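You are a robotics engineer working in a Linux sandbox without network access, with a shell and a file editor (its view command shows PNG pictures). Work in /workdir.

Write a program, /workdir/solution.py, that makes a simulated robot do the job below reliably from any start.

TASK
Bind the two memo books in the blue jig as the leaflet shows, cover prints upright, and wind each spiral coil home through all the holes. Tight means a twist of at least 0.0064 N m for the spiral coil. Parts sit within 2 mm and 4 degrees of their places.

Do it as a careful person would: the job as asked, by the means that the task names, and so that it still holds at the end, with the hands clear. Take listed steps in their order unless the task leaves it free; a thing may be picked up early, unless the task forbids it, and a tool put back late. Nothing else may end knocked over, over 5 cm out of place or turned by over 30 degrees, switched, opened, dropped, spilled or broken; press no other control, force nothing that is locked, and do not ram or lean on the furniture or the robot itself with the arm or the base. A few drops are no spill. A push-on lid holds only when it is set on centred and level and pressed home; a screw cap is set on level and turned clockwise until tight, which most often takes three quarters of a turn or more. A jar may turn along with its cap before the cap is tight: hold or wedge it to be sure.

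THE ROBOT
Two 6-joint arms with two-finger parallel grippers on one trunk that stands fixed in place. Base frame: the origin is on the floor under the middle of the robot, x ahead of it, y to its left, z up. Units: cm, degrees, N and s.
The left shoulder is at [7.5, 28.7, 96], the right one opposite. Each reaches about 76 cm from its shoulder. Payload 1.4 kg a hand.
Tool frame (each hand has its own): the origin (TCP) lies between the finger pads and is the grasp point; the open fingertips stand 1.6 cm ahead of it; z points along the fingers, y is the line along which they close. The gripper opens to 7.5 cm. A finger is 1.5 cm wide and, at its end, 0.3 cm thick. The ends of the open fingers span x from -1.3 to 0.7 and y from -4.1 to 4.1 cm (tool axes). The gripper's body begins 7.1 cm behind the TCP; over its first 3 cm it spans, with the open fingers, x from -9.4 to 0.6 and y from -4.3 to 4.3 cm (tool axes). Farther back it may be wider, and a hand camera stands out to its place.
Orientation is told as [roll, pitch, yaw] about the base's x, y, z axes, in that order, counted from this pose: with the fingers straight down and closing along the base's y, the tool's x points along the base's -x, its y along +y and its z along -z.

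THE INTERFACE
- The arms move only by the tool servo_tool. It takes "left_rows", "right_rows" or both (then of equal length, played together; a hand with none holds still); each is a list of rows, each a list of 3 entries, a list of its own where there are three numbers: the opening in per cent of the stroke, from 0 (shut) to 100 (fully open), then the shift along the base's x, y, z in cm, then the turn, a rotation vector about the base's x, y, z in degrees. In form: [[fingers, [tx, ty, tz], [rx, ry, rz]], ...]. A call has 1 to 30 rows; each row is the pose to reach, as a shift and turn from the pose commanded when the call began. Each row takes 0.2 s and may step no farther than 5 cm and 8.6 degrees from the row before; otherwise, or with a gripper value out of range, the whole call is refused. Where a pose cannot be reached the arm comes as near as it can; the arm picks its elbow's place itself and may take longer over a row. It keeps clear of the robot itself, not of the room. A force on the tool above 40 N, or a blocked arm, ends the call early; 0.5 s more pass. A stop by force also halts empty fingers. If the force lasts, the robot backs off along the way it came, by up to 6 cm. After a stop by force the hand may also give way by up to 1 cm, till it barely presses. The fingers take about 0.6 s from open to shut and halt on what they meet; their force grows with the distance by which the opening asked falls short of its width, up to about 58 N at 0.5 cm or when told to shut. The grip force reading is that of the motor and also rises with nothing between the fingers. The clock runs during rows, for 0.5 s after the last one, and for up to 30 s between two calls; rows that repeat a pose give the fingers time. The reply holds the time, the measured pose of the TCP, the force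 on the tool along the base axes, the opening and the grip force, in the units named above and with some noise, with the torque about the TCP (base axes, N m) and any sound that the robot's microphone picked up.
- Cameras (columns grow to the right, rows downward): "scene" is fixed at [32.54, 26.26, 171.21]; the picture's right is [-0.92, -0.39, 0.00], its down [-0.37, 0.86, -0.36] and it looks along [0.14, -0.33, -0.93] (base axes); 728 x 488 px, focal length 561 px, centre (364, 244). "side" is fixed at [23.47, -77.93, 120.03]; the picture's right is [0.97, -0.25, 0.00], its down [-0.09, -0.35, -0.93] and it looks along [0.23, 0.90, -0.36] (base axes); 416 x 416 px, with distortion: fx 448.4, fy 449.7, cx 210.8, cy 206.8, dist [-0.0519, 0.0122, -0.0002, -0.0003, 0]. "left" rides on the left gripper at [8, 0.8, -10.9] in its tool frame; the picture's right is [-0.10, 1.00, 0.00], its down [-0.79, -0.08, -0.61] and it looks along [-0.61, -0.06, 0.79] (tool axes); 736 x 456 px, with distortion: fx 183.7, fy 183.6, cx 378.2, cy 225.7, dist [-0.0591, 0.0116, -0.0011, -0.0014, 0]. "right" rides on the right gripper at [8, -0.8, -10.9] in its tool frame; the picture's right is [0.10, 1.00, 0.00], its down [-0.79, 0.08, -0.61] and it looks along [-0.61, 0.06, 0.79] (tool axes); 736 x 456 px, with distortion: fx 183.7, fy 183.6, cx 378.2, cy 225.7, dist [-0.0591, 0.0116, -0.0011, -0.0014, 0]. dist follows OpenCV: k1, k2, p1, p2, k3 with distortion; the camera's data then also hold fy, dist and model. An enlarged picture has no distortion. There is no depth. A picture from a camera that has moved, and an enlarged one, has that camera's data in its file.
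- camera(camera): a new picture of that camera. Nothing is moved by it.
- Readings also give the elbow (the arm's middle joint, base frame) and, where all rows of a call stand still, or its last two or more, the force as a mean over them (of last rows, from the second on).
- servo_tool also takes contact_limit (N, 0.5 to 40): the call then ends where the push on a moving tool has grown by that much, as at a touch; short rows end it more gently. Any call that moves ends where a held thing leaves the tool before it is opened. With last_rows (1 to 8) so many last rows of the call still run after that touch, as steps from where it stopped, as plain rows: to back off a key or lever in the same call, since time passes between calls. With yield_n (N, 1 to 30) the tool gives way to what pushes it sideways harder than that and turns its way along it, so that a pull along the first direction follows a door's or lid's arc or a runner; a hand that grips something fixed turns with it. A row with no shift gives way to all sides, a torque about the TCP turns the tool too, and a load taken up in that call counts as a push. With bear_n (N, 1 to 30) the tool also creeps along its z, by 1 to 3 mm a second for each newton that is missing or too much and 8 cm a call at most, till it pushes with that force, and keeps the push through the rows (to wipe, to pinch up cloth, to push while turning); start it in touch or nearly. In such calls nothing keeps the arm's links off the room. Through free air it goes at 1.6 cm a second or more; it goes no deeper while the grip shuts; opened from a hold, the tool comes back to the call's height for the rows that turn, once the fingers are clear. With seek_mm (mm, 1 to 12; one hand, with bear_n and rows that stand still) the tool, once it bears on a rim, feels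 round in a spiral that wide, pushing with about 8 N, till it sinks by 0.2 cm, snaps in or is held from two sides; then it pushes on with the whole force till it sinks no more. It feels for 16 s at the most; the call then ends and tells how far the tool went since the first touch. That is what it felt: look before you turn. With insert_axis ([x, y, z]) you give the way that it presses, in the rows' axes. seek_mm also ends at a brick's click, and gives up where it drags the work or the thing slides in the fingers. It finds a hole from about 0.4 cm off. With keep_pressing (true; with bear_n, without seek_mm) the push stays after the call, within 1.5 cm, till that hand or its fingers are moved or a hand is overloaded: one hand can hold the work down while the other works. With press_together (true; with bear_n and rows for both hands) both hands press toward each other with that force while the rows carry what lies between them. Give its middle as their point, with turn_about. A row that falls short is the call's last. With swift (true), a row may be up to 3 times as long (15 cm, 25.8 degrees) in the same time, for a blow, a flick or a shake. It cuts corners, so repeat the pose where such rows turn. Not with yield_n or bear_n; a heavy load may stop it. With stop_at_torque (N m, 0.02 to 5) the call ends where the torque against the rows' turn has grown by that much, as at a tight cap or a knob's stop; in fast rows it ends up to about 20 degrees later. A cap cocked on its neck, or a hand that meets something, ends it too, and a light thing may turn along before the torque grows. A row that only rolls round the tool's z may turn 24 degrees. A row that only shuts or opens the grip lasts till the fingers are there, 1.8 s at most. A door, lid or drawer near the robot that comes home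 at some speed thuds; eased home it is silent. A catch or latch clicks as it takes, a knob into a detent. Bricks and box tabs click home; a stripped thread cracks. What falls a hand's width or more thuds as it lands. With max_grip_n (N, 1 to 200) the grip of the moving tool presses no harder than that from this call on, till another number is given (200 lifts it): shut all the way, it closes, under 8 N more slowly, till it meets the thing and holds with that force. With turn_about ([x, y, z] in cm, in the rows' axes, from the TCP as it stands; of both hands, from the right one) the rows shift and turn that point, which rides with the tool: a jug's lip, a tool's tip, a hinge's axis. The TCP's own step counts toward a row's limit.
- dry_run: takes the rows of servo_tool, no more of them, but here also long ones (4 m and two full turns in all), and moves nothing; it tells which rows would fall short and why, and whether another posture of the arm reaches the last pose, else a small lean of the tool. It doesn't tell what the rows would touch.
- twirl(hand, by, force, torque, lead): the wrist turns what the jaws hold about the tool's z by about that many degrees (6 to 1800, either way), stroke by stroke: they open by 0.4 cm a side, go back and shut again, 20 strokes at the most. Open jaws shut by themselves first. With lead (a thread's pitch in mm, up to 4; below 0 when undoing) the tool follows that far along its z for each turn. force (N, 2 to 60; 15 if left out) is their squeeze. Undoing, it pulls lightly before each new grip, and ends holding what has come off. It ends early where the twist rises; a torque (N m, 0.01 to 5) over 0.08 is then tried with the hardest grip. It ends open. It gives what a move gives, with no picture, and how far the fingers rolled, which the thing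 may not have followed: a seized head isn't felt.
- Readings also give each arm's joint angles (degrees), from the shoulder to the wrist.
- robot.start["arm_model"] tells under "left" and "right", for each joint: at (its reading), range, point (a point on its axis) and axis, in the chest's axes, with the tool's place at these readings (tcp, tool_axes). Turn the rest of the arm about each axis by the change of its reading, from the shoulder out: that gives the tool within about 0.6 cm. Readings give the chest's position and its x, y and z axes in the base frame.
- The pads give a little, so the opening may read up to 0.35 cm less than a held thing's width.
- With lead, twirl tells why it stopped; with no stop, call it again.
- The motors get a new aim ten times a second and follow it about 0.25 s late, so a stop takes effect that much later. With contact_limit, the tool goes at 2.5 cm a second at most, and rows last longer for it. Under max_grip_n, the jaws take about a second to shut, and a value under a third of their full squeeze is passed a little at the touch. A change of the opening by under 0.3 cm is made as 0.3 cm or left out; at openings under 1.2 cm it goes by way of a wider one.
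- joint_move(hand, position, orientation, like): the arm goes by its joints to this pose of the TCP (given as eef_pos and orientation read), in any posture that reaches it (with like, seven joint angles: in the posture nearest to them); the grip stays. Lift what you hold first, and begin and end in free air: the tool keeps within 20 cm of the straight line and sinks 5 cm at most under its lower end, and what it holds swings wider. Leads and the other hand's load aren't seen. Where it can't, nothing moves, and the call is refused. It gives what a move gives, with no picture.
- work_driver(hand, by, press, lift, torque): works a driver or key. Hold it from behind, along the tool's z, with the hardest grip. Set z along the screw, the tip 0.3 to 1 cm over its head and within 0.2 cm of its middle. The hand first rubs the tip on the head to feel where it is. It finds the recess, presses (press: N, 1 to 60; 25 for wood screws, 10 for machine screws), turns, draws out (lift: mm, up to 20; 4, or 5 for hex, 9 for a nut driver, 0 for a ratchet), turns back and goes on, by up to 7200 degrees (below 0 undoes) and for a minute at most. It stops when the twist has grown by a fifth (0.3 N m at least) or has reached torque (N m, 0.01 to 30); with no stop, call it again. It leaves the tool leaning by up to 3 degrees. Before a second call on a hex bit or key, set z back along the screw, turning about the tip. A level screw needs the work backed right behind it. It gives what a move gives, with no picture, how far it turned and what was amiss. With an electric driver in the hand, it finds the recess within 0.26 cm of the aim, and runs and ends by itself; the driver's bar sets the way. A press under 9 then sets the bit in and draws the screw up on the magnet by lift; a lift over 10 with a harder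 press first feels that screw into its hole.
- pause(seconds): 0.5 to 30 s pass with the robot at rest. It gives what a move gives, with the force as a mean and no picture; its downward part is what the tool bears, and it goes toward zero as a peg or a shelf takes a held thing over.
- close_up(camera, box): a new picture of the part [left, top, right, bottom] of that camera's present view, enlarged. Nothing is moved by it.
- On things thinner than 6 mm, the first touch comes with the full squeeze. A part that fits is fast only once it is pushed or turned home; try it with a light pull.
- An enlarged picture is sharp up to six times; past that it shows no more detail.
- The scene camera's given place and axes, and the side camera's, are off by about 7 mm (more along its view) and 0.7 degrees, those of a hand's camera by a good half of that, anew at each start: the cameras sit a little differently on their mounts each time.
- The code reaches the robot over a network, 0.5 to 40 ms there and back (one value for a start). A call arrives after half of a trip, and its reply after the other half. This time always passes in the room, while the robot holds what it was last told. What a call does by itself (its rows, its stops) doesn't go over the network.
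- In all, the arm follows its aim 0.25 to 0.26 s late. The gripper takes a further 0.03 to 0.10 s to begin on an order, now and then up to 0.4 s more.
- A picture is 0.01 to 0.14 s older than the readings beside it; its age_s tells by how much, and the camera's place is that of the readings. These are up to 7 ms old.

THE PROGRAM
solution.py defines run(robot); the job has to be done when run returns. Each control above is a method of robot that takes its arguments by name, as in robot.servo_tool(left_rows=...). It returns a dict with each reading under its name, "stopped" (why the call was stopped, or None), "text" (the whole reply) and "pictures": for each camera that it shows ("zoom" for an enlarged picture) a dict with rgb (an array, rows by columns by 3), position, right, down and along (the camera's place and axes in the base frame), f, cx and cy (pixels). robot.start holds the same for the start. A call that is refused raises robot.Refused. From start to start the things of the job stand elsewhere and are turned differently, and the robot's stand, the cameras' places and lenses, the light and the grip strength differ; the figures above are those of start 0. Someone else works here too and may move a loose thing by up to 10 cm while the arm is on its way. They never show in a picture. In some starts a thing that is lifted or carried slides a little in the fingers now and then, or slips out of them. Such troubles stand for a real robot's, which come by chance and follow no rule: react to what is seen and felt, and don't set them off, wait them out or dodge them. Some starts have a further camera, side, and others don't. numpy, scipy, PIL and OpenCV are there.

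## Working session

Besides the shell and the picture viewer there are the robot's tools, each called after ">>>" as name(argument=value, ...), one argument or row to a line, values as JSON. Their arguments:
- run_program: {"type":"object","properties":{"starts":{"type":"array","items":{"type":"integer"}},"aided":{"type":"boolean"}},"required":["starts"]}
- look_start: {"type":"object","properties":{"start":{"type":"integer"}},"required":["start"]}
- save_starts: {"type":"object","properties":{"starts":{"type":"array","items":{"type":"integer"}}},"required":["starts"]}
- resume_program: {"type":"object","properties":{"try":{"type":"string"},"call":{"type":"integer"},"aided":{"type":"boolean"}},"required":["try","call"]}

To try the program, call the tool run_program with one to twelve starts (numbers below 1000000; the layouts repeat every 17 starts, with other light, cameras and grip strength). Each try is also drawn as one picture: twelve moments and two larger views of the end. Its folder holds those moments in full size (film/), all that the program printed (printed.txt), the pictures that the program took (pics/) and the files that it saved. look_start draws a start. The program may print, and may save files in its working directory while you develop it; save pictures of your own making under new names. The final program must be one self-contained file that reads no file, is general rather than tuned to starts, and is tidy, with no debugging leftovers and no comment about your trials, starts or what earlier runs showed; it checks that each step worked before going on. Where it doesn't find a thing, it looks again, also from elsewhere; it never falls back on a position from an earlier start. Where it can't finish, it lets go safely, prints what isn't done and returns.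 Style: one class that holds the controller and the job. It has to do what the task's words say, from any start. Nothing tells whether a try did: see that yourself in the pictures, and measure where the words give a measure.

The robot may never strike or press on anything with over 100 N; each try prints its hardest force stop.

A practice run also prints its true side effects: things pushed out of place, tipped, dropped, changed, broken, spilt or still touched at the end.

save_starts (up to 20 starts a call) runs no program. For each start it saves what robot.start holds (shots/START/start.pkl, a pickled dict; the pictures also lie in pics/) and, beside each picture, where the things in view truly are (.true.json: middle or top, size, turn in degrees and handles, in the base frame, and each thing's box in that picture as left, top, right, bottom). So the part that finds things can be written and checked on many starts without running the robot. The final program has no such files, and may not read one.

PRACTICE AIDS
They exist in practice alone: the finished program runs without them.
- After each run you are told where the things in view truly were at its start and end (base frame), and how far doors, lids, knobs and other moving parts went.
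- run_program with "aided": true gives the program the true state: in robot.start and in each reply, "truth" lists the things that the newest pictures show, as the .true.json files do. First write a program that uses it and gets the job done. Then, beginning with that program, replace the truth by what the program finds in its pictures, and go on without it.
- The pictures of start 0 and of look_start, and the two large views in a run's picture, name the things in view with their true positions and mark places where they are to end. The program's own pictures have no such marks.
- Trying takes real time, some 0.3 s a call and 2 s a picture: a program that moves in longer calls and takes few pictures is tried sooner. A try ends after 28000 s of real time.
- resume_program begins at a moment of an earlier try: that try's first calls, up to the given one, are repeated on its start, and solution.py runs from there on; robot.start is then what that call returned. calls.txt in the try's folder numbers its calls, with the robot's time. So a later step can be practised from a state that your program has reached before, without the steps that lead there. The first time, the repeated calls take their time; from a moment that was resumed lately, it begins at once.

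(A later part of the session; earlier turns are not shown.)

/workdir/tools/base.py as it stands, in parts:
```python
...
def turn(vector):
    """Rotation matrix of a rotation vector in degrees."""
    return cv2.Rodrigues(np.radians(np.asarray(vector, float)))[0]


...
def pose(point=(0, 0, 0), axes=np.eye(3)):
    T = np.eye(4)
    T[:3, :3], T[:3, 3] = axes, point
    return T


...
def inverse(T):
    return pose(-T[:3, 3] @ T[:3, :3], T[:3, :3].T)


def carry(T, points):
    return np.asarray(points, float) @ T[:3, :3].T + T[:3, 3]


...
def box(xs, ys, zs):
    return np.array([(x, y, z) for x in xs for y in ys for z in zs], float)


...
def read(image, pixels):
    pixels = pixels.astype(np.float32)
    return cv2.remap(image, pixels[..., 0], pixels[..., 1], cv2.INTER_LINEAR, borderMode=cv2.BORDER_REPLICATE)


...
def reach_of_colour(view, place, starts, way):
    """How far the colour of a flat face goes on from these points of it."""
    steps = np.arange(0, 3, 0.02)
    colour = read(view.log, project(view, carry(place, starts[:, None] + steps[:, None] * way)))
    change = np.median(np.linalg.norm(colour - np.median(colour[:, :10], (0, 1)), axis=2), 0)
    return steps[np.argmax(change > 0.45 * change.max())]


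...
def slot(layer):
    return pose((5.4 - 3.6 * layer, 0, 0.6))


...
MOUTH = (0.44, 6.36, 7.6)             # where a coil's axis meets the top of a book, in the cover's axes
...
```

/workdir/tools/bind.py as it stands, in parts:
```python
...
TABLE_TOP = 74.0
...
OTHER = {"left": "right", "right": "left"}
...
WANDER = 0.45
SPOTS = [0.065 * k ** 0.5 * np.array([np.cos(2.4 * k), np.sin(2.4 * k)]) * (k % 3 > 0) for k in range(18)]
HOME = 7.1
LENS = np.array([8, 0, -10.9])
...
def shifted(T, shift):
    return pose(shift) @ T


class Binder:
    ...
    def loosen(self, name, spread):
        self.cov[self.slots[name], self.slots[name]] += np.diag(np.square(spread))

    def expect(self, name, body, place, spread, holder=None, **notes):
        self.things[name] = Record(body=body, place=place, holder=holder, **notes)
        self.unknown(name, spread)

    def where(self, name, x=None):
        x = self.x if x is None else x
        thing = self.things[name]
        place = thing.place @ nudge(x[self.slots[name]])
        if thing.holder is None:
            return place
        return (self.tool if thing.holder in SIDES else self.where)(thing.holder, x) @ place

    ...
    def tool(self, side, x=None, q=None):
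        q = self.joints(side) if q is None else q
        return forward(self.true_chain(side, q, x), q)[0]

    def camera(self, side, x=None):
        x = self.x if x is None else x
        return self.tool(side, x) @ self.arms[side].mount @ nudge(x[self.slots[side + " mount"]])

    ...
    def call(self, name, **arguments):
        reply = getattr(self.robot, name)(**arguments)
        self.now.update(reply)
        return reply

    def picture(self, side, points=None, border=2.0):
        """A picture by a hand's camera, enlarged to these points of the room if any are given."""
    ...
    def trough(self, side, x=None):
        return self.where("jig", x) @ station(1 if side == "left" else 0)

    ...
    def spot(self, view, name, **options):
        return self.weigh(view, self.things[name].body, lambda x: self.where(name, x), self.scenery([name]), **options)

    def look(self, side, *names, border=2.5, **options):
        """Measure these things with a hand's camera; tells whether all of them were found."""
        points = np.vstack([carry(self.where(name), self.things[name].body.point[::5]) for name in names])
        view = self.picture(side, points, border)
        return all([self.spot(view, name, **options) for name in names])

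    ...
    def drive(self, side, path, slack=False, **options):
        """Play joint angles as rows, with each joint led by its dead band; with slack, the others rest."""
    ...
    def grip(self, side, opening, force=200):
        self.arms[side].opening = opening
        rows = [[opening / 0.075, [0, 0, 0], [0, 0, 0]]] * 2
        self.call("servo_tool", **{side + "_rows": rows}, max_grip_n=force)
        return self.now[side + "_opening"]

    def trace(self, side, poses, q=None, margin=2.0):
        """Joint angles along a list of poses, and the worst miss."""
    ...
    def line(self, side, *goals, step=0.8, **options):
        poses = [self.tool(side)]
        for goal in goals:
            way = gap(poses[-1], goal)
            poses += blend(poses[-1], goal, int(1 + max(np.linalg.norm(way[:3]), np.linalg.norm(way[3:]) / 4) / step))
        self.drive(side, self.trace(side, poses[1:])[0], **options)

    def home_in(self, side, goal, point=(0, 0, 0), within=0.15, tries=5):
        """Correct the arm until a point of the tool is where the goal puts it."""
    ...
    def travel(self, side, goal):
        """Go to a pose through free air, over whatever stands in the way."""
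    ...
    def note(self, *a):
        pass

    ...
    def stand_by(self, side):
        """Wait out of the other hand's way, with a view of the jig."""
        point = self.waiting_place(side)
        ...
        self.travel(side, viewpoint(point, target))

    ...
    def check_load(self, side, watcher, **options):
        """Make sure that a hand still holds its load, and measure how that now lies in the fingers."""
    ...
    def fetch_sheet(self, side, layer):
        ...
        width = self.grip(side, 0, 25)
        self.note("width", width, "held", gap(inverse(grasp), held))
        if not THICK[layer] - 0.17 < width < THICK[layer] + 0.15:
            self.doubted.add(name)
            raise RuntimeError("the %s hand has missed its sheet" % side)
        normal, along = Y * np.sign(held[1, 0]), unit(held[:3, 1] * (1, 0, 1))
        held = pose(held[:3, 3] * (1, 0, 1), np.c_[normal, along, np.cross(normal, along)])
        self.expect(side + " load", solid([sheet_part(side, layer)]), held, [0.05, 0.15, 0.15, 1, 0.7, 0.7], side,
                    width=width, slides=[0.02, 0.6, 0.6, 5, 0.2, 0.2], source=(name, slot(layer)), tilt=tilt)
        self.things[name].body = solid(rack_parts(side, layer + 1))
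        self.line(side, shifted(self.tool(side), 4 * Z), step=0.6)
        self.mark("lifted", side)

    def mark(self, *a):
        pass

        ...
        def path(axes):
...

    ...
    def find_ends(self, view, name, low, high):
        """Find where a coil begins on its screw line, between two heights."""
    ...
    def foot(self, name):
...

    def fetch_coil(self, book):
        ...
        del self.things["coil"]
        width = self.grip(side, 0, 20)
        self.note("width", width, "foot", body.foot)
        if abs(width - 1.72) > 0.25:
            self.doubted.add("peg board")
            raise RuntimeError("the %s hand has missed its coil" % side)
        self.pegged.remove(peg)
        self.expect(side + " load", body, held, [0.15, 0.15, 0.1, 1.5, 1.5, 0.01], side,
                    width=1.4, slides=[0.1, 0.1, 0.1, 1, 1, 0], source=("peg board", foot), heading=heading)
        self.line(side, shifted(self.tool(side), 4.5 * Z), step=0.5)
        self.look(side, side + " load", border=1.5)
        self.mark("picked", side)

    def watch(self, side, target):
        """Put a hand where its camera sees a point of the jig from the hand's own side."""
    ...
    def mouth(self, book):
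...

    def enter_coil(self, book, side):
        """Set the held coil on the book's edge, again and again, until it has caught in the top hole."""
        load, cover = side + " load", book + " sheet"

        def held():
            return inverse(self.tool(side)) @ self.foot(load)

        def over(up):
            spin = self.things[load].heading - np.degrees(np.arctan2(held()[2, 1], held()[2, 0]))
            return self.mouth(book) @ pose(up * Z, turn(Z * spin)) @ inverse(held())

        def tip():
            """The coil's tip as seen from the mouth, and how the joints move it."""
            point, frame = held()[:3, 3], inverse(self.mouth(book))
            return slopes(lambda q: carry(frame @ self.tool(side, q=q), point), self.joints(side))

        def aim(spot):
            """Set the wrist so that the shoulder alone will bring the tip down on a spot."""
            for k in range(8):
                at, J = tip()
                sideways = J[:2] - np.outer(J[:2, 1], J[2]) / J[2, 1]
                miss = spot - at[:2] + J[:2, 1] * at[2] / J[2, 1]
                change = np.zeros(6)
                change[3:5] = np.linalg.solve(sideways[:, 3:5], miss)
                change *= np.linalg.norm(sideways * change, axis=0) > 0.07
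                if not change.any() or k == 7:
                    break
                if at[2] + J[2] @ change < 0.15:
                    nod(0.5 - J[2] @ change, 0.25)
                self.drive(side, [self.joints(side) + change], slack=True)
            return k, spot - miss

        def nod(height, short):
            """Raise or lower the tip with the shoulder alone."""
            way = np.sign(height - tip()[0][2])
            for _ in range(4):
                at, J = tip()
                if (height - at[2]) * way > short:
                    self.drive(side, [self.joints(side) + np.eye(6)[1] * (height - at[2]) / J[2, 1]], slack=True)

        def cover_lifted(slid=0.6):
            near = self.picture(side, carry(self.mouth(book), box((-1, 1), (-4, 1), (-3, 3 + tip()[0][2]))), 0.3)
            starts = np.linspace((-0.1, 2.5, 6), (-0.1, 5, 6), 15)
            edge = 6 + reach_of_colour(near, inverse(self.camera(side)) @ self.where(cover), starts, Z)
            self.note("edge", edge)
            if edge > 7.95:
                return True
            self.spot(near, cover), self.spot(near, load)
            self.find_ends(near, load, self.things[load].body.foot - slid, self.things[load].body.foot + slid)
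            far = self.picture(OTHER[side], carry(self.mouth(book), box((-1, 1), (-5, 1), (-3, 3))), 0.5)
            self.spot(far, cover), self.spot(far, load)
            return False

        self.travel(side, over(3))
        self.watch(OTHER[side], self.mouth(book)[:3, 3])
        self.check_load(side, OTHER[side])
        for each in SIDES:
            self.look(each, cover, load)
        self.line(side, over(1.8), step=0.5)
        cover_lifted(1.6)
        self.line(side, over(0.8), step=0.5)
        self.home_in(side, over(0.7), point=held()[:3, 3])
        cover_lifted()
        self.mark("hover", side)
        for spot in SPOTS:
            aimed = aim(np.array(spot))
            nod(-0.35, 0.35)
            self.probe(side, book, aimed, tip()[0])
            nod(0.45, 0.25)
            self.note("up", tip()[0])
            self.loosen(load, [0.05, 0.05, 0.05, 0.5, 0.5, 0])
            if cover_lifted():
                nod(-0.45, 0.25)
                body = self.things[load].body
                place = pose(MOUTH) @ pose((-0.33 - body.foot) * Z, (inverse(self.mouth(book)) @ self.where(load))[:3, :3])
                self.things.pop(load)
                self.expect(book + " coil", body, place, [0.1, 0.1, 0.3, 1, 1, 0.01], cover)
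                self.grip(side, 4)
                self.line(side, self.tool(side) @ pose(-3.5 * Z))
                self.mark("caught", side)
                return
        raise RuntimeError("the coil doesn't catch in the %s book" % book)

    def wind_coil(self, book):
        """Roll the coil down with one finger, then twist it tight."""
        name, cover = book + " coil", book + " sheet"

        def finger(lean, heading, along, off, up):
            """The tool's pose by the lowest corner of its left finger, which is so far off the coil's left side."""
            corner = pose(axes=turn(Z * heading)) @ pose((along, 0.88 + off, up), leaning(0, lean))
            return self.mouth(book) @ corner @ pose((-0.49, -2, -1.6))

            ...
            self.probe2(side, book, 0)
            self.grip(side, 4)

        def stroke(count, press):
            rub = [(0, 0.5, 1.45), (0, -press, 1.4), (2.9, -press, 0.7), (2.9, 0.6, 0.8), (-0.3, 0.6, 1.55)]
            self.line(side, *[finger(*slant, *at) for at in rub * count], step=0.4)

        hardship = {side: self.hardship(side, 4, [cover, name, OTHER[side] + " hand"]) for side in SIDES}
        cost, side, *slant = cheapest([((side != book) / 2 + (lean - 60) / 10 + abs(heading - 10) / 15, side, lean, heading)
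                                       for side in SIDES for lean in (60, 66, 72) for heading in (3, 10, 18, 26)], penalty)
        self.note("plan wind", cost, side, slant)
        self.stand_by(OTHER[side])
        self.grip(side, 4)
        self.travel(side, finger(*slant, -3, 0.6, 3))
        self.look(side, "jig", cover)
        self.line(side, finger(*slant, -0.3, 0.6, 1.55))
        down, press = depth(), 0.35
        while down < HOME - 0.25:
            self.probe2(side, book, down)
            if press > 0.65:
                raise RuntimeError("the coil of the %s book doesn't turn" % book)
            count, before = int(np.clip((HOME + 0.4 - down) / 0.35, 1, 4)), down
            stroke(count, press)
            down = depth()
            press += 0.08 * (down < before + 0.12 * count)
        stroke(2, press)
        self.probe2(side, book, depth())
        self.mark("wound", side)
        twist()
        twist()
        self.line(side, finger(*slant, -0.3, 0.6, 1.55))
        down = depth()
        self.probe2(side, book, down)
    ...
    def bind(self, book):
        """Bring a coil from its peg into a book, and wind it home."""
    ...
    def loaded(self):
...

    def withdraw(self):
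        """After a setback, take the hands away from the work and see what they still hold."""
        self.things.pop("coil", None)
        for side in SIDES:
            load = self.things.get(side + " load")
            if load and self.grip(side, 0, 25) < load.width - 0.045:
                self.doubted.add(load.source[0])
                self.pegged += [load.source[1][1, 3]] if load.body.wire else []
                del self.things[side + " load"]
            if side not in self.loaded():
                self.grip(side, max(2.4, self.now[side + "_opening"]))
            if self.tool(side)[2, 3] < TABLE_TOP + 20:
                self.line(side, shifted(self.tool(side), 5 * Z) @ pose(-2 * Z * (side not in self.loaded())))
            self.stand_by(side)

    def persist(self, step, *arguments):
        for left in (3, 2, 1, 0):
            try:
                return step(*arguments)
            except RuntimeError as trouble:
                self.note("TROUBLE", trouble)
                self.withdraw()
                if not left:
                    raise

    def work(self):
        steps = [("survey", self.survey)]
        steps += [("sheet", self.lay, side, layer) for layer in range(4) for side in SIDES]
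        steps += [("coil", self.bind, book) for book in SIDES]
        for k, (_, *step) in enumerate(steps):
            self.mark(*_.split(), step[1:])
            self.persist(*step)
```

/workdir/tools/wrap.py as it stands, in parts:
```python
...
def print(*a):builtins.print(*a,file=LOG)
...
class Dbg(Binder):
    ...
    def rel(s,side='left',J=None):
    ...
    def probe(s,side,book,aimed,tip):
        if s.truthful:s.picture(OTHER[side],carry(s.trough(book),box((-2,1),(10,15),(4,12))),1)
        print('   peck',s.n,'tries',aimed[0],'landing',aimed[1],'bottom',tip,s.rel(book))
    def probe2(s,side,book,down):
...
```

```bash
cd /workdir; cat runs/047*/solution.py; cat runs/047*/log.txt | grep -v travel | cut -c1-220; for r in 042_start1 042_start3 046_start3 038_start0 038_start15; do echo $r; ls -lt --time-style=full-iso runs/$r | awk '{print $7,$9}' | sed -n '2p;$p'; tail -1 runs/$r/calls.txt | cut -c1-100; done; nproc; free -g
```

```text
import sys; sys.path.insert(0,'/workdir/tools')
from wrap import *
def run(robot):
    d=Dbg(robot,'/workdir/runs/046_start3/state375.pkl').fix();d.truthful=True
    s='left';book='left';L='left load';cover='left sheet'
    held=lambda:inverse(d.tool(s))@d.foot(L)
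    def over(up,x=0,y=0,az=0):
        spin=az-np.degrees(np.arctan2(held()[2,1],held()[2,0]))
        return d.mouth(book)@pose((x,y,up),turn(Z*spin))@inverse(held())
    def tip():return gap(d.mouth(book),d.foot(L)@pose(axes=turn(-Z*np.degrees(np.arctan2(*(inverse(d.mouth(book))@d.foot(L))[[1,0],0])))))[:5]
    def look():
        near=d.picture(s,carry(d.mouth(book),box((-1,1),(-4,1),(-3,3.5))),.3)
        edge=6+reach_of_colour(near,inverse(d.camera(s))@d.where(cover),np.linspace((-.1,2.5,6),(-.1,5,6),15),Z)
        if edge<7.95:
            d.loosen(L,[.05,.05,.05,.5,.5,0]);d.spot(near,cover);d.spot(near,L)
            far=d.picture('right',carry(d.mouth(book),box((-1,1),(-5,1),(-3,3))),.5);d.spot(far,cover);d.spot(far,L)
        print('look edge %.2f'%edge,tip(),d.rel(book));return edge>7.95
    def go(*p):d.drive(s,d.trace(s,p)[0])
    for trial,depth in enumerate((-.3,-.3,-.45,-.45,-.3,-.3)):
        d.line(s,over(.5,-.25,-.3),step=.3);d.home_in(s,over(.4,-.25,-.3),point=held()[:3,3],tries=2)
        d.line(s,over(depth,-.25,-.3),step=.15);print('TRIAL',depth,tip())
        for k in range(7):
            x=-.25+.08*k;sg=(-1)**k
            go(*[over(depth,x,sg*y) for y in np.linspace(-.3,.3,7)[1:]])
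            d.picture('right',carry(d.mouth(book),box((-1,1),(-5,1),(-3,3))),.5)
            print('  ',k,tip(),d.now['left_ft_force'],d.rel(book))
            if tip()[2]<-.25:break
        d.line(s,over(.6,*tip()[:2]),step=.2)
        if look():
            d.line(s,over(-.2),step=.2);go(*[over(-.2,az=a) for a in(5,10,15,20)]);d.line(s,over(.8,az=20),step=.2)
            if look():return
TRIAL -0.3 [-0.25 -0.37  0.02  0.12 -0.02]
   0 [-0.14  0.19  0.02 -0.06 -0.41] [7.2, -1.4, 2.3] coil [-0.85 12.95  7.66] yaw -88.0 tilt 14 | b [-0.17  0.    0.04] 15 | f [-1.21  0.    0.07] 15
   1 [-0.16 -0.26 -0.18  0.22 -0.03] [-6.6, 1.8, -1.4] coil [-0.8  12.65  7.46] yaw -88.0 tilt 15 | b [-0.17  0.    0.04] 15 | f [-1.24  0.    0.16] 15
   2 [-0.07  0.1  -0.3  -0.19 -0.01] [0.3, -0.3, 2.2] coil [-0.77 12.75  7.37] yaw -88.0 tilt 15 | b [-0.19  0.    0.13] 15 | f [-1.21  0.1   0.07] 15
look edge 8.44 [-0.09  0.13  0.53 -0.22  0.12] coil [-0.79 12.75  8.19] yaw -88.0 tilt 15 | b [-0.17  0.    0.04] 15 | f [-1.23  0.1   0.89] 15
look edge 8.58 [-0.16 -0.02  0.81  0.25  0.27] coil [-1.06 12.65  8.43] yaw -84.0 tilt 15 | b [-0.17  0.    0.04] 15 | f [-1.37  0.    1.06] 15
042_start1
13:35:24.614917812 film
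00:00:00.000000000 film.png
364 662.5 s servo_tool
042_start3
13:36:37.810920488 film
00:00:00.000000000 film.png
391 766.5 s servo_tool
046_start3
14:32:43.387043497 film
00:00:00.000000000 film.png
900 1692.7 s servo_tool
038_start0
12:57:50.650835432 film
00:00:00.000000000 film.png
243 407.7 s servo_tool
038_start15
12:57:55.110835595 film
00:00:00.000000000 film.png
243 416.4 s servo_tool
2
               total        used        free      shared  buff/cache   available
Mem:               3           0           3           0           0           3
Swap:              0           0           0
```

```bash
cd /workdir; cp tools/bind.py tools/bind_v5.py; python3 - <<'E'
s=open('tools/bind.py').read()
a=s.index('    def enter_coil(');b=s.index('    def wind_coil(')
s=s[:a]+'''    def enter_coil(self, book, side):
        """Rake the held coil over the book's edge until it has caught in the top hole."""
        load, cover = side + " load", book + " sheet"

        def held():
            return inverse(self.tool(side)) @ self.foot(load)

        def tip():
            return (inverse(self.mouth(book)) @ self.foot(load))[:3, 3]

        def over(*point):
            spin = self.things[load].heading - np.degrees(np.arctan2(held()[2, 1], held()[2, 0]))
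            return self.mouth(book) @ pose(point, turn(Z * spin)) @ inverse(held())

        def rake(depth, span):
            """Draw the tip to and fro, a little farther back each time, until it sinks."""
            self.line(side, over(0.05 - span, -span, 0.5), step=0.3)
            self.home_in(side, over(0.05 - span, -span, 0.4), point=held()[:3, 3], tries=2)
            self.line(side, over(0.05 - span, -span, depth), step=0.15)
            highest = tip()[2]
            self.probe(side, book, depth, tip())
            for k, x in enumerate(np.arange(0.05 - span, span, 0.075)):
                self.drive(side, self.trace(side, [over(x, y * (-1) ** k, depth) for y in np.linspace(-span, span, 7)[1:]])[0])
                self.probe(side, book, k, tip())
                highest = max(highest, tip()[2])
                if tip()[2] < max(depth + 0.15, highest - 0.2):
                    break

        def lift():
            x, y, up = tip()
            for _ in range(3):
                if tip()[2] < max(up + 0.65, 0.3):
                    self.line(side, over(x, y, max(up + 0.85, 0.5, tip()[2] + 0.3)), step=0.2)

        def cover_lifted(slid=0.6):
            near = self.picture(side, carry(self.mouth(book), box((-1, 1), (-4, 1), (-3, 3 + tip()[2]))), 0.3)
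            starts = np.linspace((-0.1, 2.5, 6), (-0.1, 5, 6), 15)
            edge = 6 + reach_of_colour(near, inverse(self.camera(side)) @ self.where(cover), starts, Z)
            self.note("edge", edge, tip())
            if edge > 7.95 and self.things[load].touching:
                return True
            self.spot(near, cover), self.spot(near, load)
            self.find_ends(near, load, self.things[load].body.foot - slid, self.things[load].body.foot + slid)
            far = self.picture(OTHER[side], carry(self.mouth(book), box((-1, 1), (-5, 1), (-3, 3))), 0.5)
            self.spot(far, cover), self.spot(far, load)
            return False

        if not self.things[load].touching:
            self.travel(side, over(0, 0, 3))
            self.watch(OTHER[side], self.mouth(book)[:3, 3])
            self.check_load(side, OTHER[side])
            for each in SIDES:
                self.look(each, cover, load)
            self.line(side, over(0, 0, 1.8), step=0.5)
            cover_lifted(1.6)
            self.line(side, over(-0.2, -0.25, 0.8), step=0.5)
            cover_lifted()
            self.mark("hover", side)
        depth = -0.3
        for span in (0.3, 0.3, 0.35, 0.4, 0.45):
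            if not self.things[load].touching:
                self.things[load].touching = True
                rake(depth, span)
                depth -= 0.25 if tip()[2] < depth + 0.15 else 0.08
            sunk = tip()
            lift()
            self.loosen(load, [0.05, 0.05, 0.05, 0.5, 0.5, 0])
            if cover_lifted():
                self.line(side, over(*sunk), over(*sunk - 0.25 * Z), step=0.2)
                body = self.things[load].body
                place = pose(MOUTH) @ pose((-0.33 - body.foot) * Z, (inverse(self.mouth(book)) @ self.where(load))[:3, :3])
                self.things.pop(load)
                self.expect(book + " coil", body, place, [0.1, 0.1, 0.3, 1, 1, 0.01], cover)
                self.grip(side, 4)
                self.line(side, self.tool(side) @ pose(-3.5 * Z))
                self.mark("caught", side)
                return
            self.things[load].touching = False
        raise RuntimeError("the coil doesn't catch in the %s book" % book)

'''+s[b:]
s=s.replace('''SPOTS = [0.065 * k ** 0.5 * np.array([np.cos(2.4 * k), np.sin(2.4 * k)]) * (k % 3 > 0) for k in range(18)]\n''','''SHEET_NAMES = ("back board", "squared block", "ruled block", "cover")\n''')
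s=s.replace('source=("peg board", foot), heading=heading)','source=("peg board", foot), heading=heading, touching=False)')
s=s.replace('source=(name, slot(layer)), tilt=tilt)','source=(name, slot(layer)), tilt=tilt, touching=False)')
s=s.replace('''abs(heading - 10) / 15, side, lean, heading)
                                       for side in SIDES for lean in (60, 66, 72) for heading in (3, 10, 18, 26)], penalty)''','''abs(heading - 34) / 30, side, lean, heading)
                                       for side in SIDES for lean in (60, 66, 72) for heading in range(2, 43, 8)], penalty)''')
s=s.replace('''        down, press = depth(), 0.35
''','''        down, press = depth(), 0.55
''').replace('if press > 0.65:','if press > 1.35:').replace('press += 0.08 * (down < before + 0.12 * count)','press += 0.15 * (down < before + 0.2 * count)')
a=s.index('    def withdraw(')
s=s[:a]+'''    def withdraw(self):
        """After a setback, take the hands away from the work and see what they still hold."""
        self.things.pop("coil", None)
        for side in SIDES:
            load = self.things.get(side + " load")
            if load and self.grip(side, 0, 25) < load.width - 0.045:
                self.doubted.add(load.source[0])
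                self.pegged += [load.source[1][1, 3]] if load.body.wire else []
                del self.things[side + " load"]
            elif load and load.touching:
                return
            if side not in self.loaded():
                self.grip(side, max(2.4, self.now[side + "_opening"]))
            if self.tool(side)[2, 3] < TABLE_TOP + 20:
                self.line(side, shifted(self.tool(side), 5 * Z) @ pose(-2 * Z * (side not in self.loaded())))
            self.stand_by(side)

    def let_go(self, side):
        """Set a load back where it came from, unless it rests on its book, and open the hand."""
        load = self.things[side + " load"]
        name, place = load.source
        if not load.touching:
            place = place @ pose(-load.body.foot * Z if load.body.wire else 0 * Z)
            goal = self.where(name) @ place @ inverse(self.where(side + " load")) @ self.tool(side)
            self.travel(side, shifted(goal, 4.5 * Z))
            self.home_in(side, shifted(goal, 4 * Z))
            self.line(side, goal, step=0.4)
        self.grip(side, 3.6 if load.body.wire else 2.4)
        del self.things[side + " load"]

    def persist(self, step, *arguments):
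        for left in (3, 2, 1, 0):
            try:
                return step(*arguments)
            except (RuntimeError, self.robot.Refused) as trouble:
                self.note("TROUBLE", trouble)
                if not left:
                    raise
                self.withdraw()

    def work(self):
        steps = [("finding the jig and the parts", self.survey)]
        steps += [("laying the %s of the %s book" % (name, side), self.lay, side, layer)
                  for layer, name in enumerate(SHEET_NAMES) for side in SIDES]
        steps += [("binding the %s book" % book, self.bind, book) for book in SIDES]
        try:
            while steps:
                self.mark("step", steps[0][0])
                self.persist(*steps[0][1:])
                steps.pop(0)
            print("Both books are bound.")
        except (RuntimeError, self.robot.Refused) as trouble:
            print("Stopped: %s. Not done: %s." % (trouble, "; ".join(step[0] for step in steps)))
            for step, *arguments in [(self.withdraw,), *[(self.let_go, side) for side in self.loaded()], (self.withdraw,)]:
                try:
                    step(*arguments)
                except (RuntimeError, KeyError, self.robot.Refused) as trouble:
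                    print("Clearing the hands was cut short: %s." % trouble)
'''
open('tools/bind.py','w').write(s)
w=open('tools/wrap.py').read()
w=w.replace('''        print('   peck',s.n,'tries',aimed[0],'landing',aimed[1],'bottom',tip,s.rel(book))''','''        print('   rake',s.n,aimed,tip,s.rel(book))''')
w=w.replace('''        if s.truthful:s.picture(OTHER[side],carry(s.trough(book),box((-2,1),(10,15),(4,12))),1)
        print('   rake''','''        if s.truthful:s.call('camera',camera=OTHER[side])
        print('   rake''')
open('tools/wrap.py','w').write(w)
E
grep -n "mark" tools/wrap.py
cat > solution.py <<'E'
import sys; sys.path.insert(0,'/workdir/tools')
from wrap import *
def run(robot):
    d=Dbg(robot);d.cases=True
    d.work()
E
```

```text
33:    def mark(s,what,side):
```

>>> run_program(
  starts=[1,5,7,8],
)

```text
start 1: the program ran to its end; ended at 531 s after 333 calls; force stops 0; side effects: none; picture: runs/050_start1/film.png
truly, at the start (base frame, cm): back board middle [42.8, 25.0, 78.4], turned -96.0 degrees; squared block middle [39.3, 25.4, 78.4], turned -96.0 degrees; ruled block middle [35.7, 25.8, 78.4], turned -96.0 degrees; front cover middle [32.1, 26.2, 78.4], turned -96.0 degrees; back board middle [40.2, -16.8, 78.4], turned -93.0 degrees; squared block middle [36.6, -16.7, 78.4], turned -93.0 degrees; ruled block middle [33.0, -16.5, 78.4], turned -93.0 degrees; front cover middle [29.4, -16.3, 78.4], turned -93.0 degrees; spiral coil middle [36.4, 12.4, 80.1], turned -113.0 degrees; spiral coil middle [33.3, 5.0, 80.1], turned -113.0 degrees; peg board middle [34.8, 8.7, 76.1], turned -113.0 degrees; sheet rack middle [34.8, -16.6, 75.3], turned -93.0 degrees; sheet rack middle [37.5, 25.6, 75.3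], turned -96.0 degrees; leaflet middle [66.7, -4.8, 87.3], turned -87.0 degrees
truly, at the end (base frame, cm): back board middle [52.4, 12.0, 79.3], turned -90.0 degrees; squared block middle [52.1, 12.0, 79.4], turned -90.0 degrees; ruled block middle [51.7, 12.0, 79.5], turned -90.0 degrees; front cover middle [32.4, 26.3, 78.4], turned -98.0 degrees; back board middle [52.4, -3.4, 79.3], turned -90.0 degrees; squared block middle [52.1, -3.4, 79.4], turned -90.0 degrees; ruled block middle [51.7, -3.4, 79.5], turned -90.0 degrees; front cover middle [29.4, -16.3, 78.4], turned -93.0 degrees; spiral coil middle [36.4, 12.4, 80.1], turned -113.0 degrees; spiral coil middle [33.3, 5.0, 80.1], turned -113.0 degrees; sheet rack middle [34.8, -16.6, 75.3], turned -93.0 degrees; sheet rack middle [37.8, 25.6, 75.3], turned -98.0 degrees; peg board middle [34.8, 8.7, 76.1], turned -113.0 degrees; leaflet middle [66.7, -4.8, 87.3], turned -87.0 degrees; parts bin middle [12.0, 59.0, 109.3], turned 0.0 degrees
call 135 TROUBLE a sheet doesn't go down into the left trough
call 231 TROUBLE a sheet doesn't go down into the left trough
call 286 TROUBLE a sheet of the right book isn't in its seat
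call 299 TROUBLE a sheet of the right book isn't in its seat
call 312 TROUBLE a sheet of the right book isn't in its seat
call 325 TROUBLE a sheet of the right book isn't in its seat
Stopped: a sheet of the right book isn't in its seat. Not done: laying the ruled block of the right book; laying the cover of the left book; laying the cover of the right book; binding the left book; binding the right book.

start 5: the program ran to its end; ended at 1153 s after 598 calls; force stops 0; side effects: none; picture: runs/050_start5/film.png
truly, at the start (base frame, cm): back board middle [39.0, 19.5, 78.4], turned -77.0 degrees; squared block middle [35.5, 18.7, 78.4], turned -77.0 degrees; ruled block middle [32.0, 17.8, 78.4], turned -77.0 degrees; front cover middle [28.4, 17.0, 78.4], turned -77.0 degrees; back board middle [39.1, -16.3, 78.4], turned -82.0 degrees; squared block middle [35.5, -16.8, 78.4], turned -82.0 degrees; ruled block middle [32.0, -17.3, 78.4], turned -82.0 degrees; front cover middle [28.4, -17.8, 78.4], turned -82.0 degrees; spiral coil middle [41.0, 4.0, 80.1], turned -84.0 degrees; spiral coil middle [41.8, -4.0, 80.1], turned -84.0 degrees; sheet rack middle [33.8, -17.1, 75.3], turned -82.0 degrees; sheet rack middle [33.7, 18.2, 75.3], turned -77.0 degrees; peg board middle [41.4, 0.0, 76.1], turned -84.0 degrees; leaflet middle [66.7, 9.0, 87.3], turned -90.0 degrees
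truly, at the end (base frame, cm): back board middle [52.4, 7.1, 79.3], turned -90.0 degrees; squared block middle [52.1, 7.0, 79.4], turned -90.0 degrees; ruled block middle [51.7, 7.0, 79.5], turned -90.0 degrees; front cover middle [51.4, 7.0, 79.6], turned -90.0 degrees; back board middle [52.4, -8.4, 79.3], turned -90.0 degrees; squared block middle [52.1, -8.4, 79.4], turned -90.0 degrees; ruled block middle [51.7, -8.4, 79.5], turned -90.0 degrees; front cover middle [51.4, -8.4, 79.6], turned -90.0 degrees; spiral coil middle [52.3, 13.3, 81.0], turned -77.0 degrees; spiral coil middle [52.3, -2.1, 81.0], turned -64.0 degrees; sheet rack middle [33.7, 18.2, 75.3], turned -77.0 degrees; sheet rack middle [33.4, -17.2, 75.3], turned -83.0 degrees; peg board middle [41.4, -0.1, 76.1], turned -84.0 degrees; leaflet middle [66.7, 9.0, 87.3], turned -90.0 degrees; parts bin middle [12.0, 54.0, 109.3], turned 0.0 degrees
call 519 TROUBLE the coil doesn't catch in the right book
Both books are bound.

start 7: the program ran to its end; ended at 193 s after 132 calls; force stops 0; side effects: none; picture: runs/050_start7/film.png
truly, at the start (base frame, cm): back board middle [39.8, 31.9, 78.4], turned -101.0 degrees; squared block middle [36.3, 32.5, 78.4], turned -101.0 degrees; ruled block middle [32.7, 33.2, 78.4], turned -101.0 degrees; front cover middle [29.2, 33.9, 78.4], turned -101.0 degrees; back board middle [36.3, -14.9, 78.4], turned -126.0 degrees; squared block middle [33.4, -12.7, 78.4], turned -126.0 degrees; ruled block middle [30.5, -10.6, 78.4], turned -126.0 degrees; front cover middle [27.7, -8.5, 78.4], turned -126.0 degrees; spiral coil middle [35.3, 15.7, 80.1], turned -100.0 degrees; spiral coil middle [33.9, 7.8, 80.1], turned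 -100.0 degrees; sheet rack middle [34.5, 32.9, 75.3], turned -101.0 degrees; sheet rack middle [32.0, -11.7, 75.3], turned -126.0 degrees; peg board middle [34.6, 11.7, 76.1], turned -100.0 degrees; leaflet middle [67.1, 14.2, 87.3], turned -92.0 degrees
truly, at the end (base frame, cm): back board middle [39.8, 31.9, 78.4], turned -101.0 degrees; squared block middle [36.3, 32.5, 78.4], turned -101.0 degrees; ruled block middle [32.7, 33.2, 78.4], turned -101.0 degrees; front cover middle [29.2, 33.9, 78.4], turned -101.0 degrees; back board middle [36.3, -14.9, 78.4], turned -126.0 degrees; squared block middle [33.4, -12.7, 78.4], turned -126.0 degrees; ruled block middle [30.5, -10.6, 78.4], turned -126.0 degrees; front cover middle [27.7, -8.5, 78.4], turned -126.0 degrees; spiral coil middle [35.3, 15.7, 80.1], turned -100.0 degrees; spiral coil middle [33.9, 7.8, 80.1], turned -100.0 degrees; sheet rack middle [32.0, -11.7, 75.3], turned -126.0 degrees; sheet rack middle [34.5, 32.9, 75.3], turned -101.0 degrees; peg board middle [34.6, 11.7, 76.1], turned -100.0 degrees; leaflet middle [67.1, 14.2, 87.3], turned -92.0 degrees
call 28 TROUBLE a pose is out of the left arm's reach
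call 60 TROUBLE a pose is out of the left arm's reach
call 92 TROUBLE a pose is out of the left arm's reach
call 124 TROUBLE a pose is out of the left arm's reach
Stopped: a pose is out of the left arm's reach. Not done: finding the jig and the parts; laying the back board of the left book; laying the back board of the right book; laying the squared block of the left book; laying the squared block of the right book; laying the ruled block of the left book; laying the ruled block of the right book; laying the cover of the left book; laying the cover of the right book; binding the left book; binding the right book.

start 8: the program ran to its end; ended at 100 s after 56 calls; force stops 0; side effects: none; picture: runs/050_start8/film.png
truly, at the start (base frame, cm): back board middle [58.6, 36.7, 78.4], turned -86.0 degrees; squared block middle [55.0, 36.4, 78.4], turned -86.0 degrees; ruled block middle [51.4, 36.2, 78.4], turned -86.0 degrees; front cover middle [47.8, 35.9, 78.4], turned -86.0 degrees; back board middle [48.5, -6.2, 78.4], turned -89.0 degrees; squared block middle [44.9, -6.3, 78.4], turned -89.0 degrees; ruled block middle [41.3, -6.3, 78.4], turned -89.0 degrees; front cover middle [37.7, -6.4, 78.4], turned -89.0 degrees; spiral coil middle [47.9, 16.4, 80.1], turned -87.0 degrees; spiral coil middle [48.3, 8.4, 80.1], turned -87.0 degrees; sheet rack middle [43.1, -6.3, 75.3], turned -89.0 degrees; peg board middle [48.1, 12.4, 76.1], turned -87.0 degrees; sheet rack middle [53.2, 36.3, 75.3], turned -86.0 degrees; parts bin middle [17.0, 64.0, 109.3], turned 0.0 degrees
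truly, at the end (base frame, cm): back board middle [58.6, 36.7, 78.4], turned -86.0 degrees; squared block middle [55.0, 36.4, 78.4], turned -86.0 degrees; ruled block middle [51.4, 36.2, 78.4], turned -86.0 degrees; front cover middle [47.8, 35.9, 78.4], turned -86.0 degrees; back board middle [48.5, -6.2, 78.4], turned -89.0 degrees; squared block middle [44.9, -6.3, 78.4], turned -89.0 degrees; ruled block middle [41.3, -6.3, 78.4], turned -89.0 degrees; front cover middle [37.7, -6.4, 78.4], turned -89.0 degrees; spiral coil middle [47.9, 16.4, 80.1], turned -87.0 degrees; spiral coil middle [48.3, 8.4, 80.1], turned -87.0 degrees; sheet rack middle [43.1, -6.3, 75.3], turned -89.0 degrees; peg board middle [48.1, 12.4, 76.1], turned -87.0 degrees; sheet rack middle [53.2, 36.3, 75.3], turned -86.0 degrees; parts bin middle [17.0, 64.0, 109.3], turned 0.0 degrees; leaflet middle [74.9, 3.9, 87.3], turned -84.0 degrees
call 33 TROUBLE a pose is out of the left arm's reach
call 38 TROUBLE a pose is out of the left arm's reach
call 43 TROUBLE a pose is out of the left arm's reach
call 48 TROUBLE a pose is out of the left arm's reach
Stopped: a pose is out of the left arm's reach. Not done: laying the back board of the left book; laying the back board of the right book; laying the squared block of the left book; laying the squared block of the right book; laying the ruled block of the left book; laying the ruled block of the right book; laying the cover of the left book; laying the cover of the right book; binding the left book; binding the right book.
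```

```bash
cd /workdir; for r in 050_start7 050_start8; do echo "#### $r"; cat runs/$r/log.txt | cut -c1-170 | head -42; done
```

```text
#### 050_start7
== step finding the jig and the parts call 0 t=0.0
   travel left room 2.06 need 1.91 0 0 q [ 32.66   4.42  90.99  64.84 102.23  30.53]
   fit1 l other [ 0.01  0.36 -0.12 -0.09  0.25 -0.03] sd [0.01 0.01 0.02 0.13 0.18 0.17] share 0.82 surprise 2 
   travel right room 3.45 need 2.0 0 0 q [ 32.67   4.42  90.97  64.85 102.22  30.52]
   fit2 r other [-0.37 -0.21  0.31 -0.46  0.01  0.39] sd [0.01 0.01 0.02 0.12 0.19 0.17] share 0.82 surprise 6 
   travel left room 9.91 need 2.0 0 0 q [ 35.52  -0.91  96.92  62.79 104.49  32.81]
   seek jig 0.91 47.0 9.6 0
   fit3 l jig [ 0.4  -0.24 -0.09 -0.37  0.02  0.58] sd [0.02 0.01 0.03 0.16 0.41 0.13] share 0.66 surprise 0 
   travel left room 9.41 need 2.0 0 0 q [  0.68 -16.63 114.28  58.76  65.29 -43.12]
   fit4 l jig [ 0.05 -0.25 -0.4  -0.06  1.47 -0.26] sd [0.14 0.14 0.2  0.65 1.53 0.49] share 0.57 surprise 3 
   travel left room 9.16 need 2.0 0 0 q [ 15.44  -3.7  121.73  35.44  66.35 -72.64]
   fit5 l jig [-0.28 -0.28  0.11 -0.16 -0.77  0.02] sd [0.02 0.05 0.06 0.22 0.32 0.1 ] share 0.74 surprise 3 
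   fit6 l other [ 0.08  0.01 -0.01  0.05 -0.4  -0.03] sd [0.02 0.   0.04 0.11 0.28 0.17] share 0.64 surprise 7 
   travel left room 8.93 need 2.0 0 0 q [10.    3.04 94.94 81.95 90.34 10.8 ]
   fit7 l jig [-0.18  0.44 -0.49  0.27  0.82  0.39] sd [0.19 0.12 0.28 0.98 1.53 0.67] share 0.54 surprise 1 
   seek left rack 0.73 35.0 32.46 -9
   fit8 l left rack [-0.04  0.52  0.17 -0.09  0.05 -2.35] sd [0.01 0.01 0.03 0.17 0.13 0.06] share 0.74 surprise 1 
   travel left room 10.34 need 2.0 0 0 q [  1.62 -17.42 115.32  58.35  66.05 -41.07]
   fit9 r jig [ 0.37  1.39  2.16  2.25  0.66 -1.16] sd [0.12 0.11 0.17 0.52 1.12 0.4 ] share 0.78 surprise 4 
   travel right room 9.17 need 2.0 0 0 q [ 43.67  14.68  99.42  30.8   79.65 -46.74]
   fit10 r jig [-0.89  1.14 -0.03  1.59 -1.57  0.5 ] sd [0.02 0.03 0.05 0.19 0.28 0.09] share 0.75 surprise 12 
   fit11 r other [ 0.07 -0.01 -0.01 -0.37 -0.44 -0.21] sd [0.02 0.   0.05 0.11 0.28 0.19] share 0.60 surprise 9 
   travel right room 9.3 need 2.0 0 0 q [39.38 21.12 71.54 85.61 88.44 40.02]
   fit12 r jig [-0.18 -0.1  -0.24 -0.19  0.68 -0.02] sd [0.15 0.09 0.24 0.78 1.38 0.53] share 0.70 surprise 1 
   seek right rack 0.78 32.11 -12.19 -36
   fit13 r right rack [-0.07 -0.17 -0.29  0.17  0.33 -1.27] sd [0.01 0.01 0.04 0.19 0.12 0.08] share 0.85 surprise 2 
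   travel right room 10.43 need 2.0 0 0 q [ 40.05  -4.98 104.97  44.82  82.77  -7.47]
   TROUBLE a pose is out of the left arm's reach
   travel left room 10.46 need 2.0 0 0 q [  2.45 -16.64 114.62  58.26  66.65 -40.5 ]
   travel right room 10.45 need 2.0 0 0 q [ 40.05  -4.98 104.97  44.82  82.77  -7.47]
   travel left room 10.46 need 2.0 0 0 q [  2.45 -16.64 114.62  58.26  66.65 -40.5 ]
   fit14 l other [ 0.05  0.   -0.04  0.03 -0.47  0.11] sd [0.02 0.   0.04 0.1  0.24 0.18] share 0.69 surprise 6 
   travel right room 10.46 need 2.0 0 0 q [ 40.06  -5.01 104.99  44.82  82.78  -7.43]
   fit15 r other [ 0.05 -0.   -0.03 -0.16 -0.46 -0.16] sd [0.02 0.   0.04 0.1  0.26 0.17] share 0.66 surprise 7 
   travel left room 10.03 need 2.0 0 0 q [ 14.94 -22.77 118.49  55.76  98.06  14.94]
   fit16 l jig [ 0.15  0.11  0.01  0.16  0.07 -0.1 ] sd [0.16 0.09 0.17 0.65 1.39 0.61] share 0.59 surprise 1 
   seek jig 0.89 47.0 8.8 0
   fit17 l jig [-0.11 -0.2   0.16  0.01  0.3  -1.25] sd [0.03 0.02 0.03 0.13 0.44 0.12] share 0.71 surprise 2 
   travel left room 9.93 need 2.0 0 0 q [  2.1  -15.76 113.42  59.16  66.39 -41.56]
   fit18 l jig [ 0.24 -0.08 -0.05  0.08  0.01 -0.14] sd [0.14 0.13 0.2  0.67 1.38 0.5 ] share 0.62 surprise 1 
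   travel left room 9.39 need 2.0 0 0 q [ 15.94  -4.92 122.97  34.83  67.06 -71.99]
   fit19 l jig [-0.07 -0.3   0.03 -0.09 -0.39 -0.04] sd [0.02 0.04 0.06 0.22 0.33 0.11] share 0.73 surprise 3 
#### 050_start8
== step finding the jig and the parts call 0 t=0.0
   travel left room 2.9 need 2.0 0 0 q [ 32.69   4.46  90.86  64.93 102.24  30.55]
   fit1 l other [-0.01  0.21 -0.33 -0.07 -0.02  0.03] sd [0.01 0.01 0.02 0.12 0.17 0.16] share 0.83 surprise 2 
   travel right room 5.16 need 2.0 0 0 q [ 32.64   4.44  90.9   64.91 102.21  30.48]
   fit2 r other [-0.12 -0.37  0.24 -0.3  -0.11 -0.15] sd [0.01 0.01 0.02 0.13 0.18 0.17] share 0.84 surprise 4 
   travel left room 9.97 need 2.0 0 0 q [ 35.55  -0.87  96.79  62.87 104.5   32.83]
   seek jig 0.81 56.6 9.6 0
   fit3 l jig [ 0.6   0.42 -0.66  0.29  1.56  0.44] sd [0.04 0.01 0.03 0.15 0.38 0.17] share 0.56 surprise 1 
   travel left room 9.89 need 2.0 0 0 q [  0.15 -13.08 113.27  49.67  66.65 -32.14]
   fit4 l jig [ 0.01  0.03 -0.41  0.08  0.66 -0.09] sd [0.19 0.12 0.18 0.63 2.02 0.63] share 0.55 surprise 1 
   travel left room 9.66 need 2.0 0 0 q [ 10.65  18.9   95.43  42.03  63.92 -78.06]
   fit5 l jig [-0.36 -0.59 -0.02 -0.32 -0.4  -0.37] sd [0.02 0.04 0.05 0.22 0.32 0.09] share 0.68 surprise 3 
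   fit6 l other [ 0.08  0.01 -0.02  0.18 -0.61  0.2 ] sd [0.02 0.   0.04 0.11 0.27 0.16] share 0.67 surprise 11 
   travel left room 11.04 need 2.0 0 0 q [ 9.1   2.12 94.82 72.76 91.58  9.35]
   fit7 l jig [-0.07  0.76 -0.39  0.59  0.35  0.34] sd [0.25 0.12 0.26 0.97 2.12 0.89] share 0.45 surprise 1 
   seek left rack 0.78 54.38 36.56 9
   fit8 l left rack [-0.19 -0.23  0.05 -0.03 -0.44 -5.19] sd [0.03 0.01 0.03 0.14 0.13 0.12] share 0.67 surprise 2 
   travel left room 9.88 need 2.0 0 0 q [  0.54 -13.61 114.53  48.96  67.34 -31.76]
   fit9 r jig [ 0.12  1.42  1.49  3.15  0.61 -1.24] sd [0.34 0.19 0.29 0.84 2.43 0.98] share 0.41 surprise 2 
   travel right room 9.67 need 2.0 0 0 q [ 34.54  32.53  75.38  38.32  73.88 -54.45]
   fit10 r jig [-0.71  0.94  0.12  0.79 -1.11  0.2 ] sd [0.02 0.04 0.06 0.2  0.34 0.1 ] share 0.62 surprise 4 
   fit11 r other [ 0.06 -0.01  0.03 -0.18 -0.44 -0.1 ] sd [0.02 0.   0.05 0.11 0.28 0.19] share 0.54 surprise 7 
   travel right room 10.58 need 2.0 0 0 q [39.68 18.03 75.39 75.46 95.93 40.48]
   fit12 r jig [-0.21  0.04 -0.06  0.03  0.29  0.18] sd [0.27 0.1  0.26 0.96 2.45 1.  ] share 0.36 surprise 0 
   seek right rack 0.74 43.46 -7.2 0
   fit13 r right rack [-0.03  0.21  0.04  0.32  0.24  0.68] sd [0.02 0.01 0.03 0.19 0.14 0.11] share 0.68 surprise 1 
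   travel right room 9.75 need 2.0 0 0 q [ 37.99  -3.25 106.12  37.27  86.89   0.62]
   travel left room 10.27 need 2.0 0 0 q [ 8.82  8.84 88.08 80.63 90.65  9.93]
   fit14 l jig [-0.35  0.08 -0.33  0.32  0.39 -0.32] sd [0.22 0.11 0.26 0.98 2.18 0.83] share 0.41 surprise 1 
   seek peg board 0.84 48.3 11.58 0
   fit15 l peg board [ 0.81 -0.09 -0.64  0.19 -0.03  2.62] sd [0.08 0.04 0.13 0.65 0.64 0.39] share 0.83 surprise 8 
   travel left room 10.0 need 2.0 0 0 q [  1.6  -14.15 115.09  48.5   68.25 -30.23]
== step laying the back board of the left book call 32 t=55.8
   plan left 0 31.77 (-10, (28, -3, np.float64(2.211647924280764)))
   TROUBLE a pose is out of the left arm's reach
   travel left room 10.0 need 2.0 0 0 q [  1.6  -14.15 115.09  48.5   68.25 -30.23]
   travel right room 9.89 need 2.0 0 0 q [ 37.96  -3.28 105.97  37.48  86.88   0.48]
   plan left 0 31.77 (-10, (28, -3, np.float64(2.211647924280764)))
   TROUBLE a pose is out of the left arm's reach
   travel left room 10.0 need 2.0 0 0 q [  1.6  -14.15 115.09  48.5   68.25 -30.23]
   travel right room 9.89 need 2.0 0 0 q [ 37.96  -3.28 105.97  37.48  86.88   0.48]
   plan left 0 31.77 (-10, (28, -3, np.float64(2.211647924280764)))
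```

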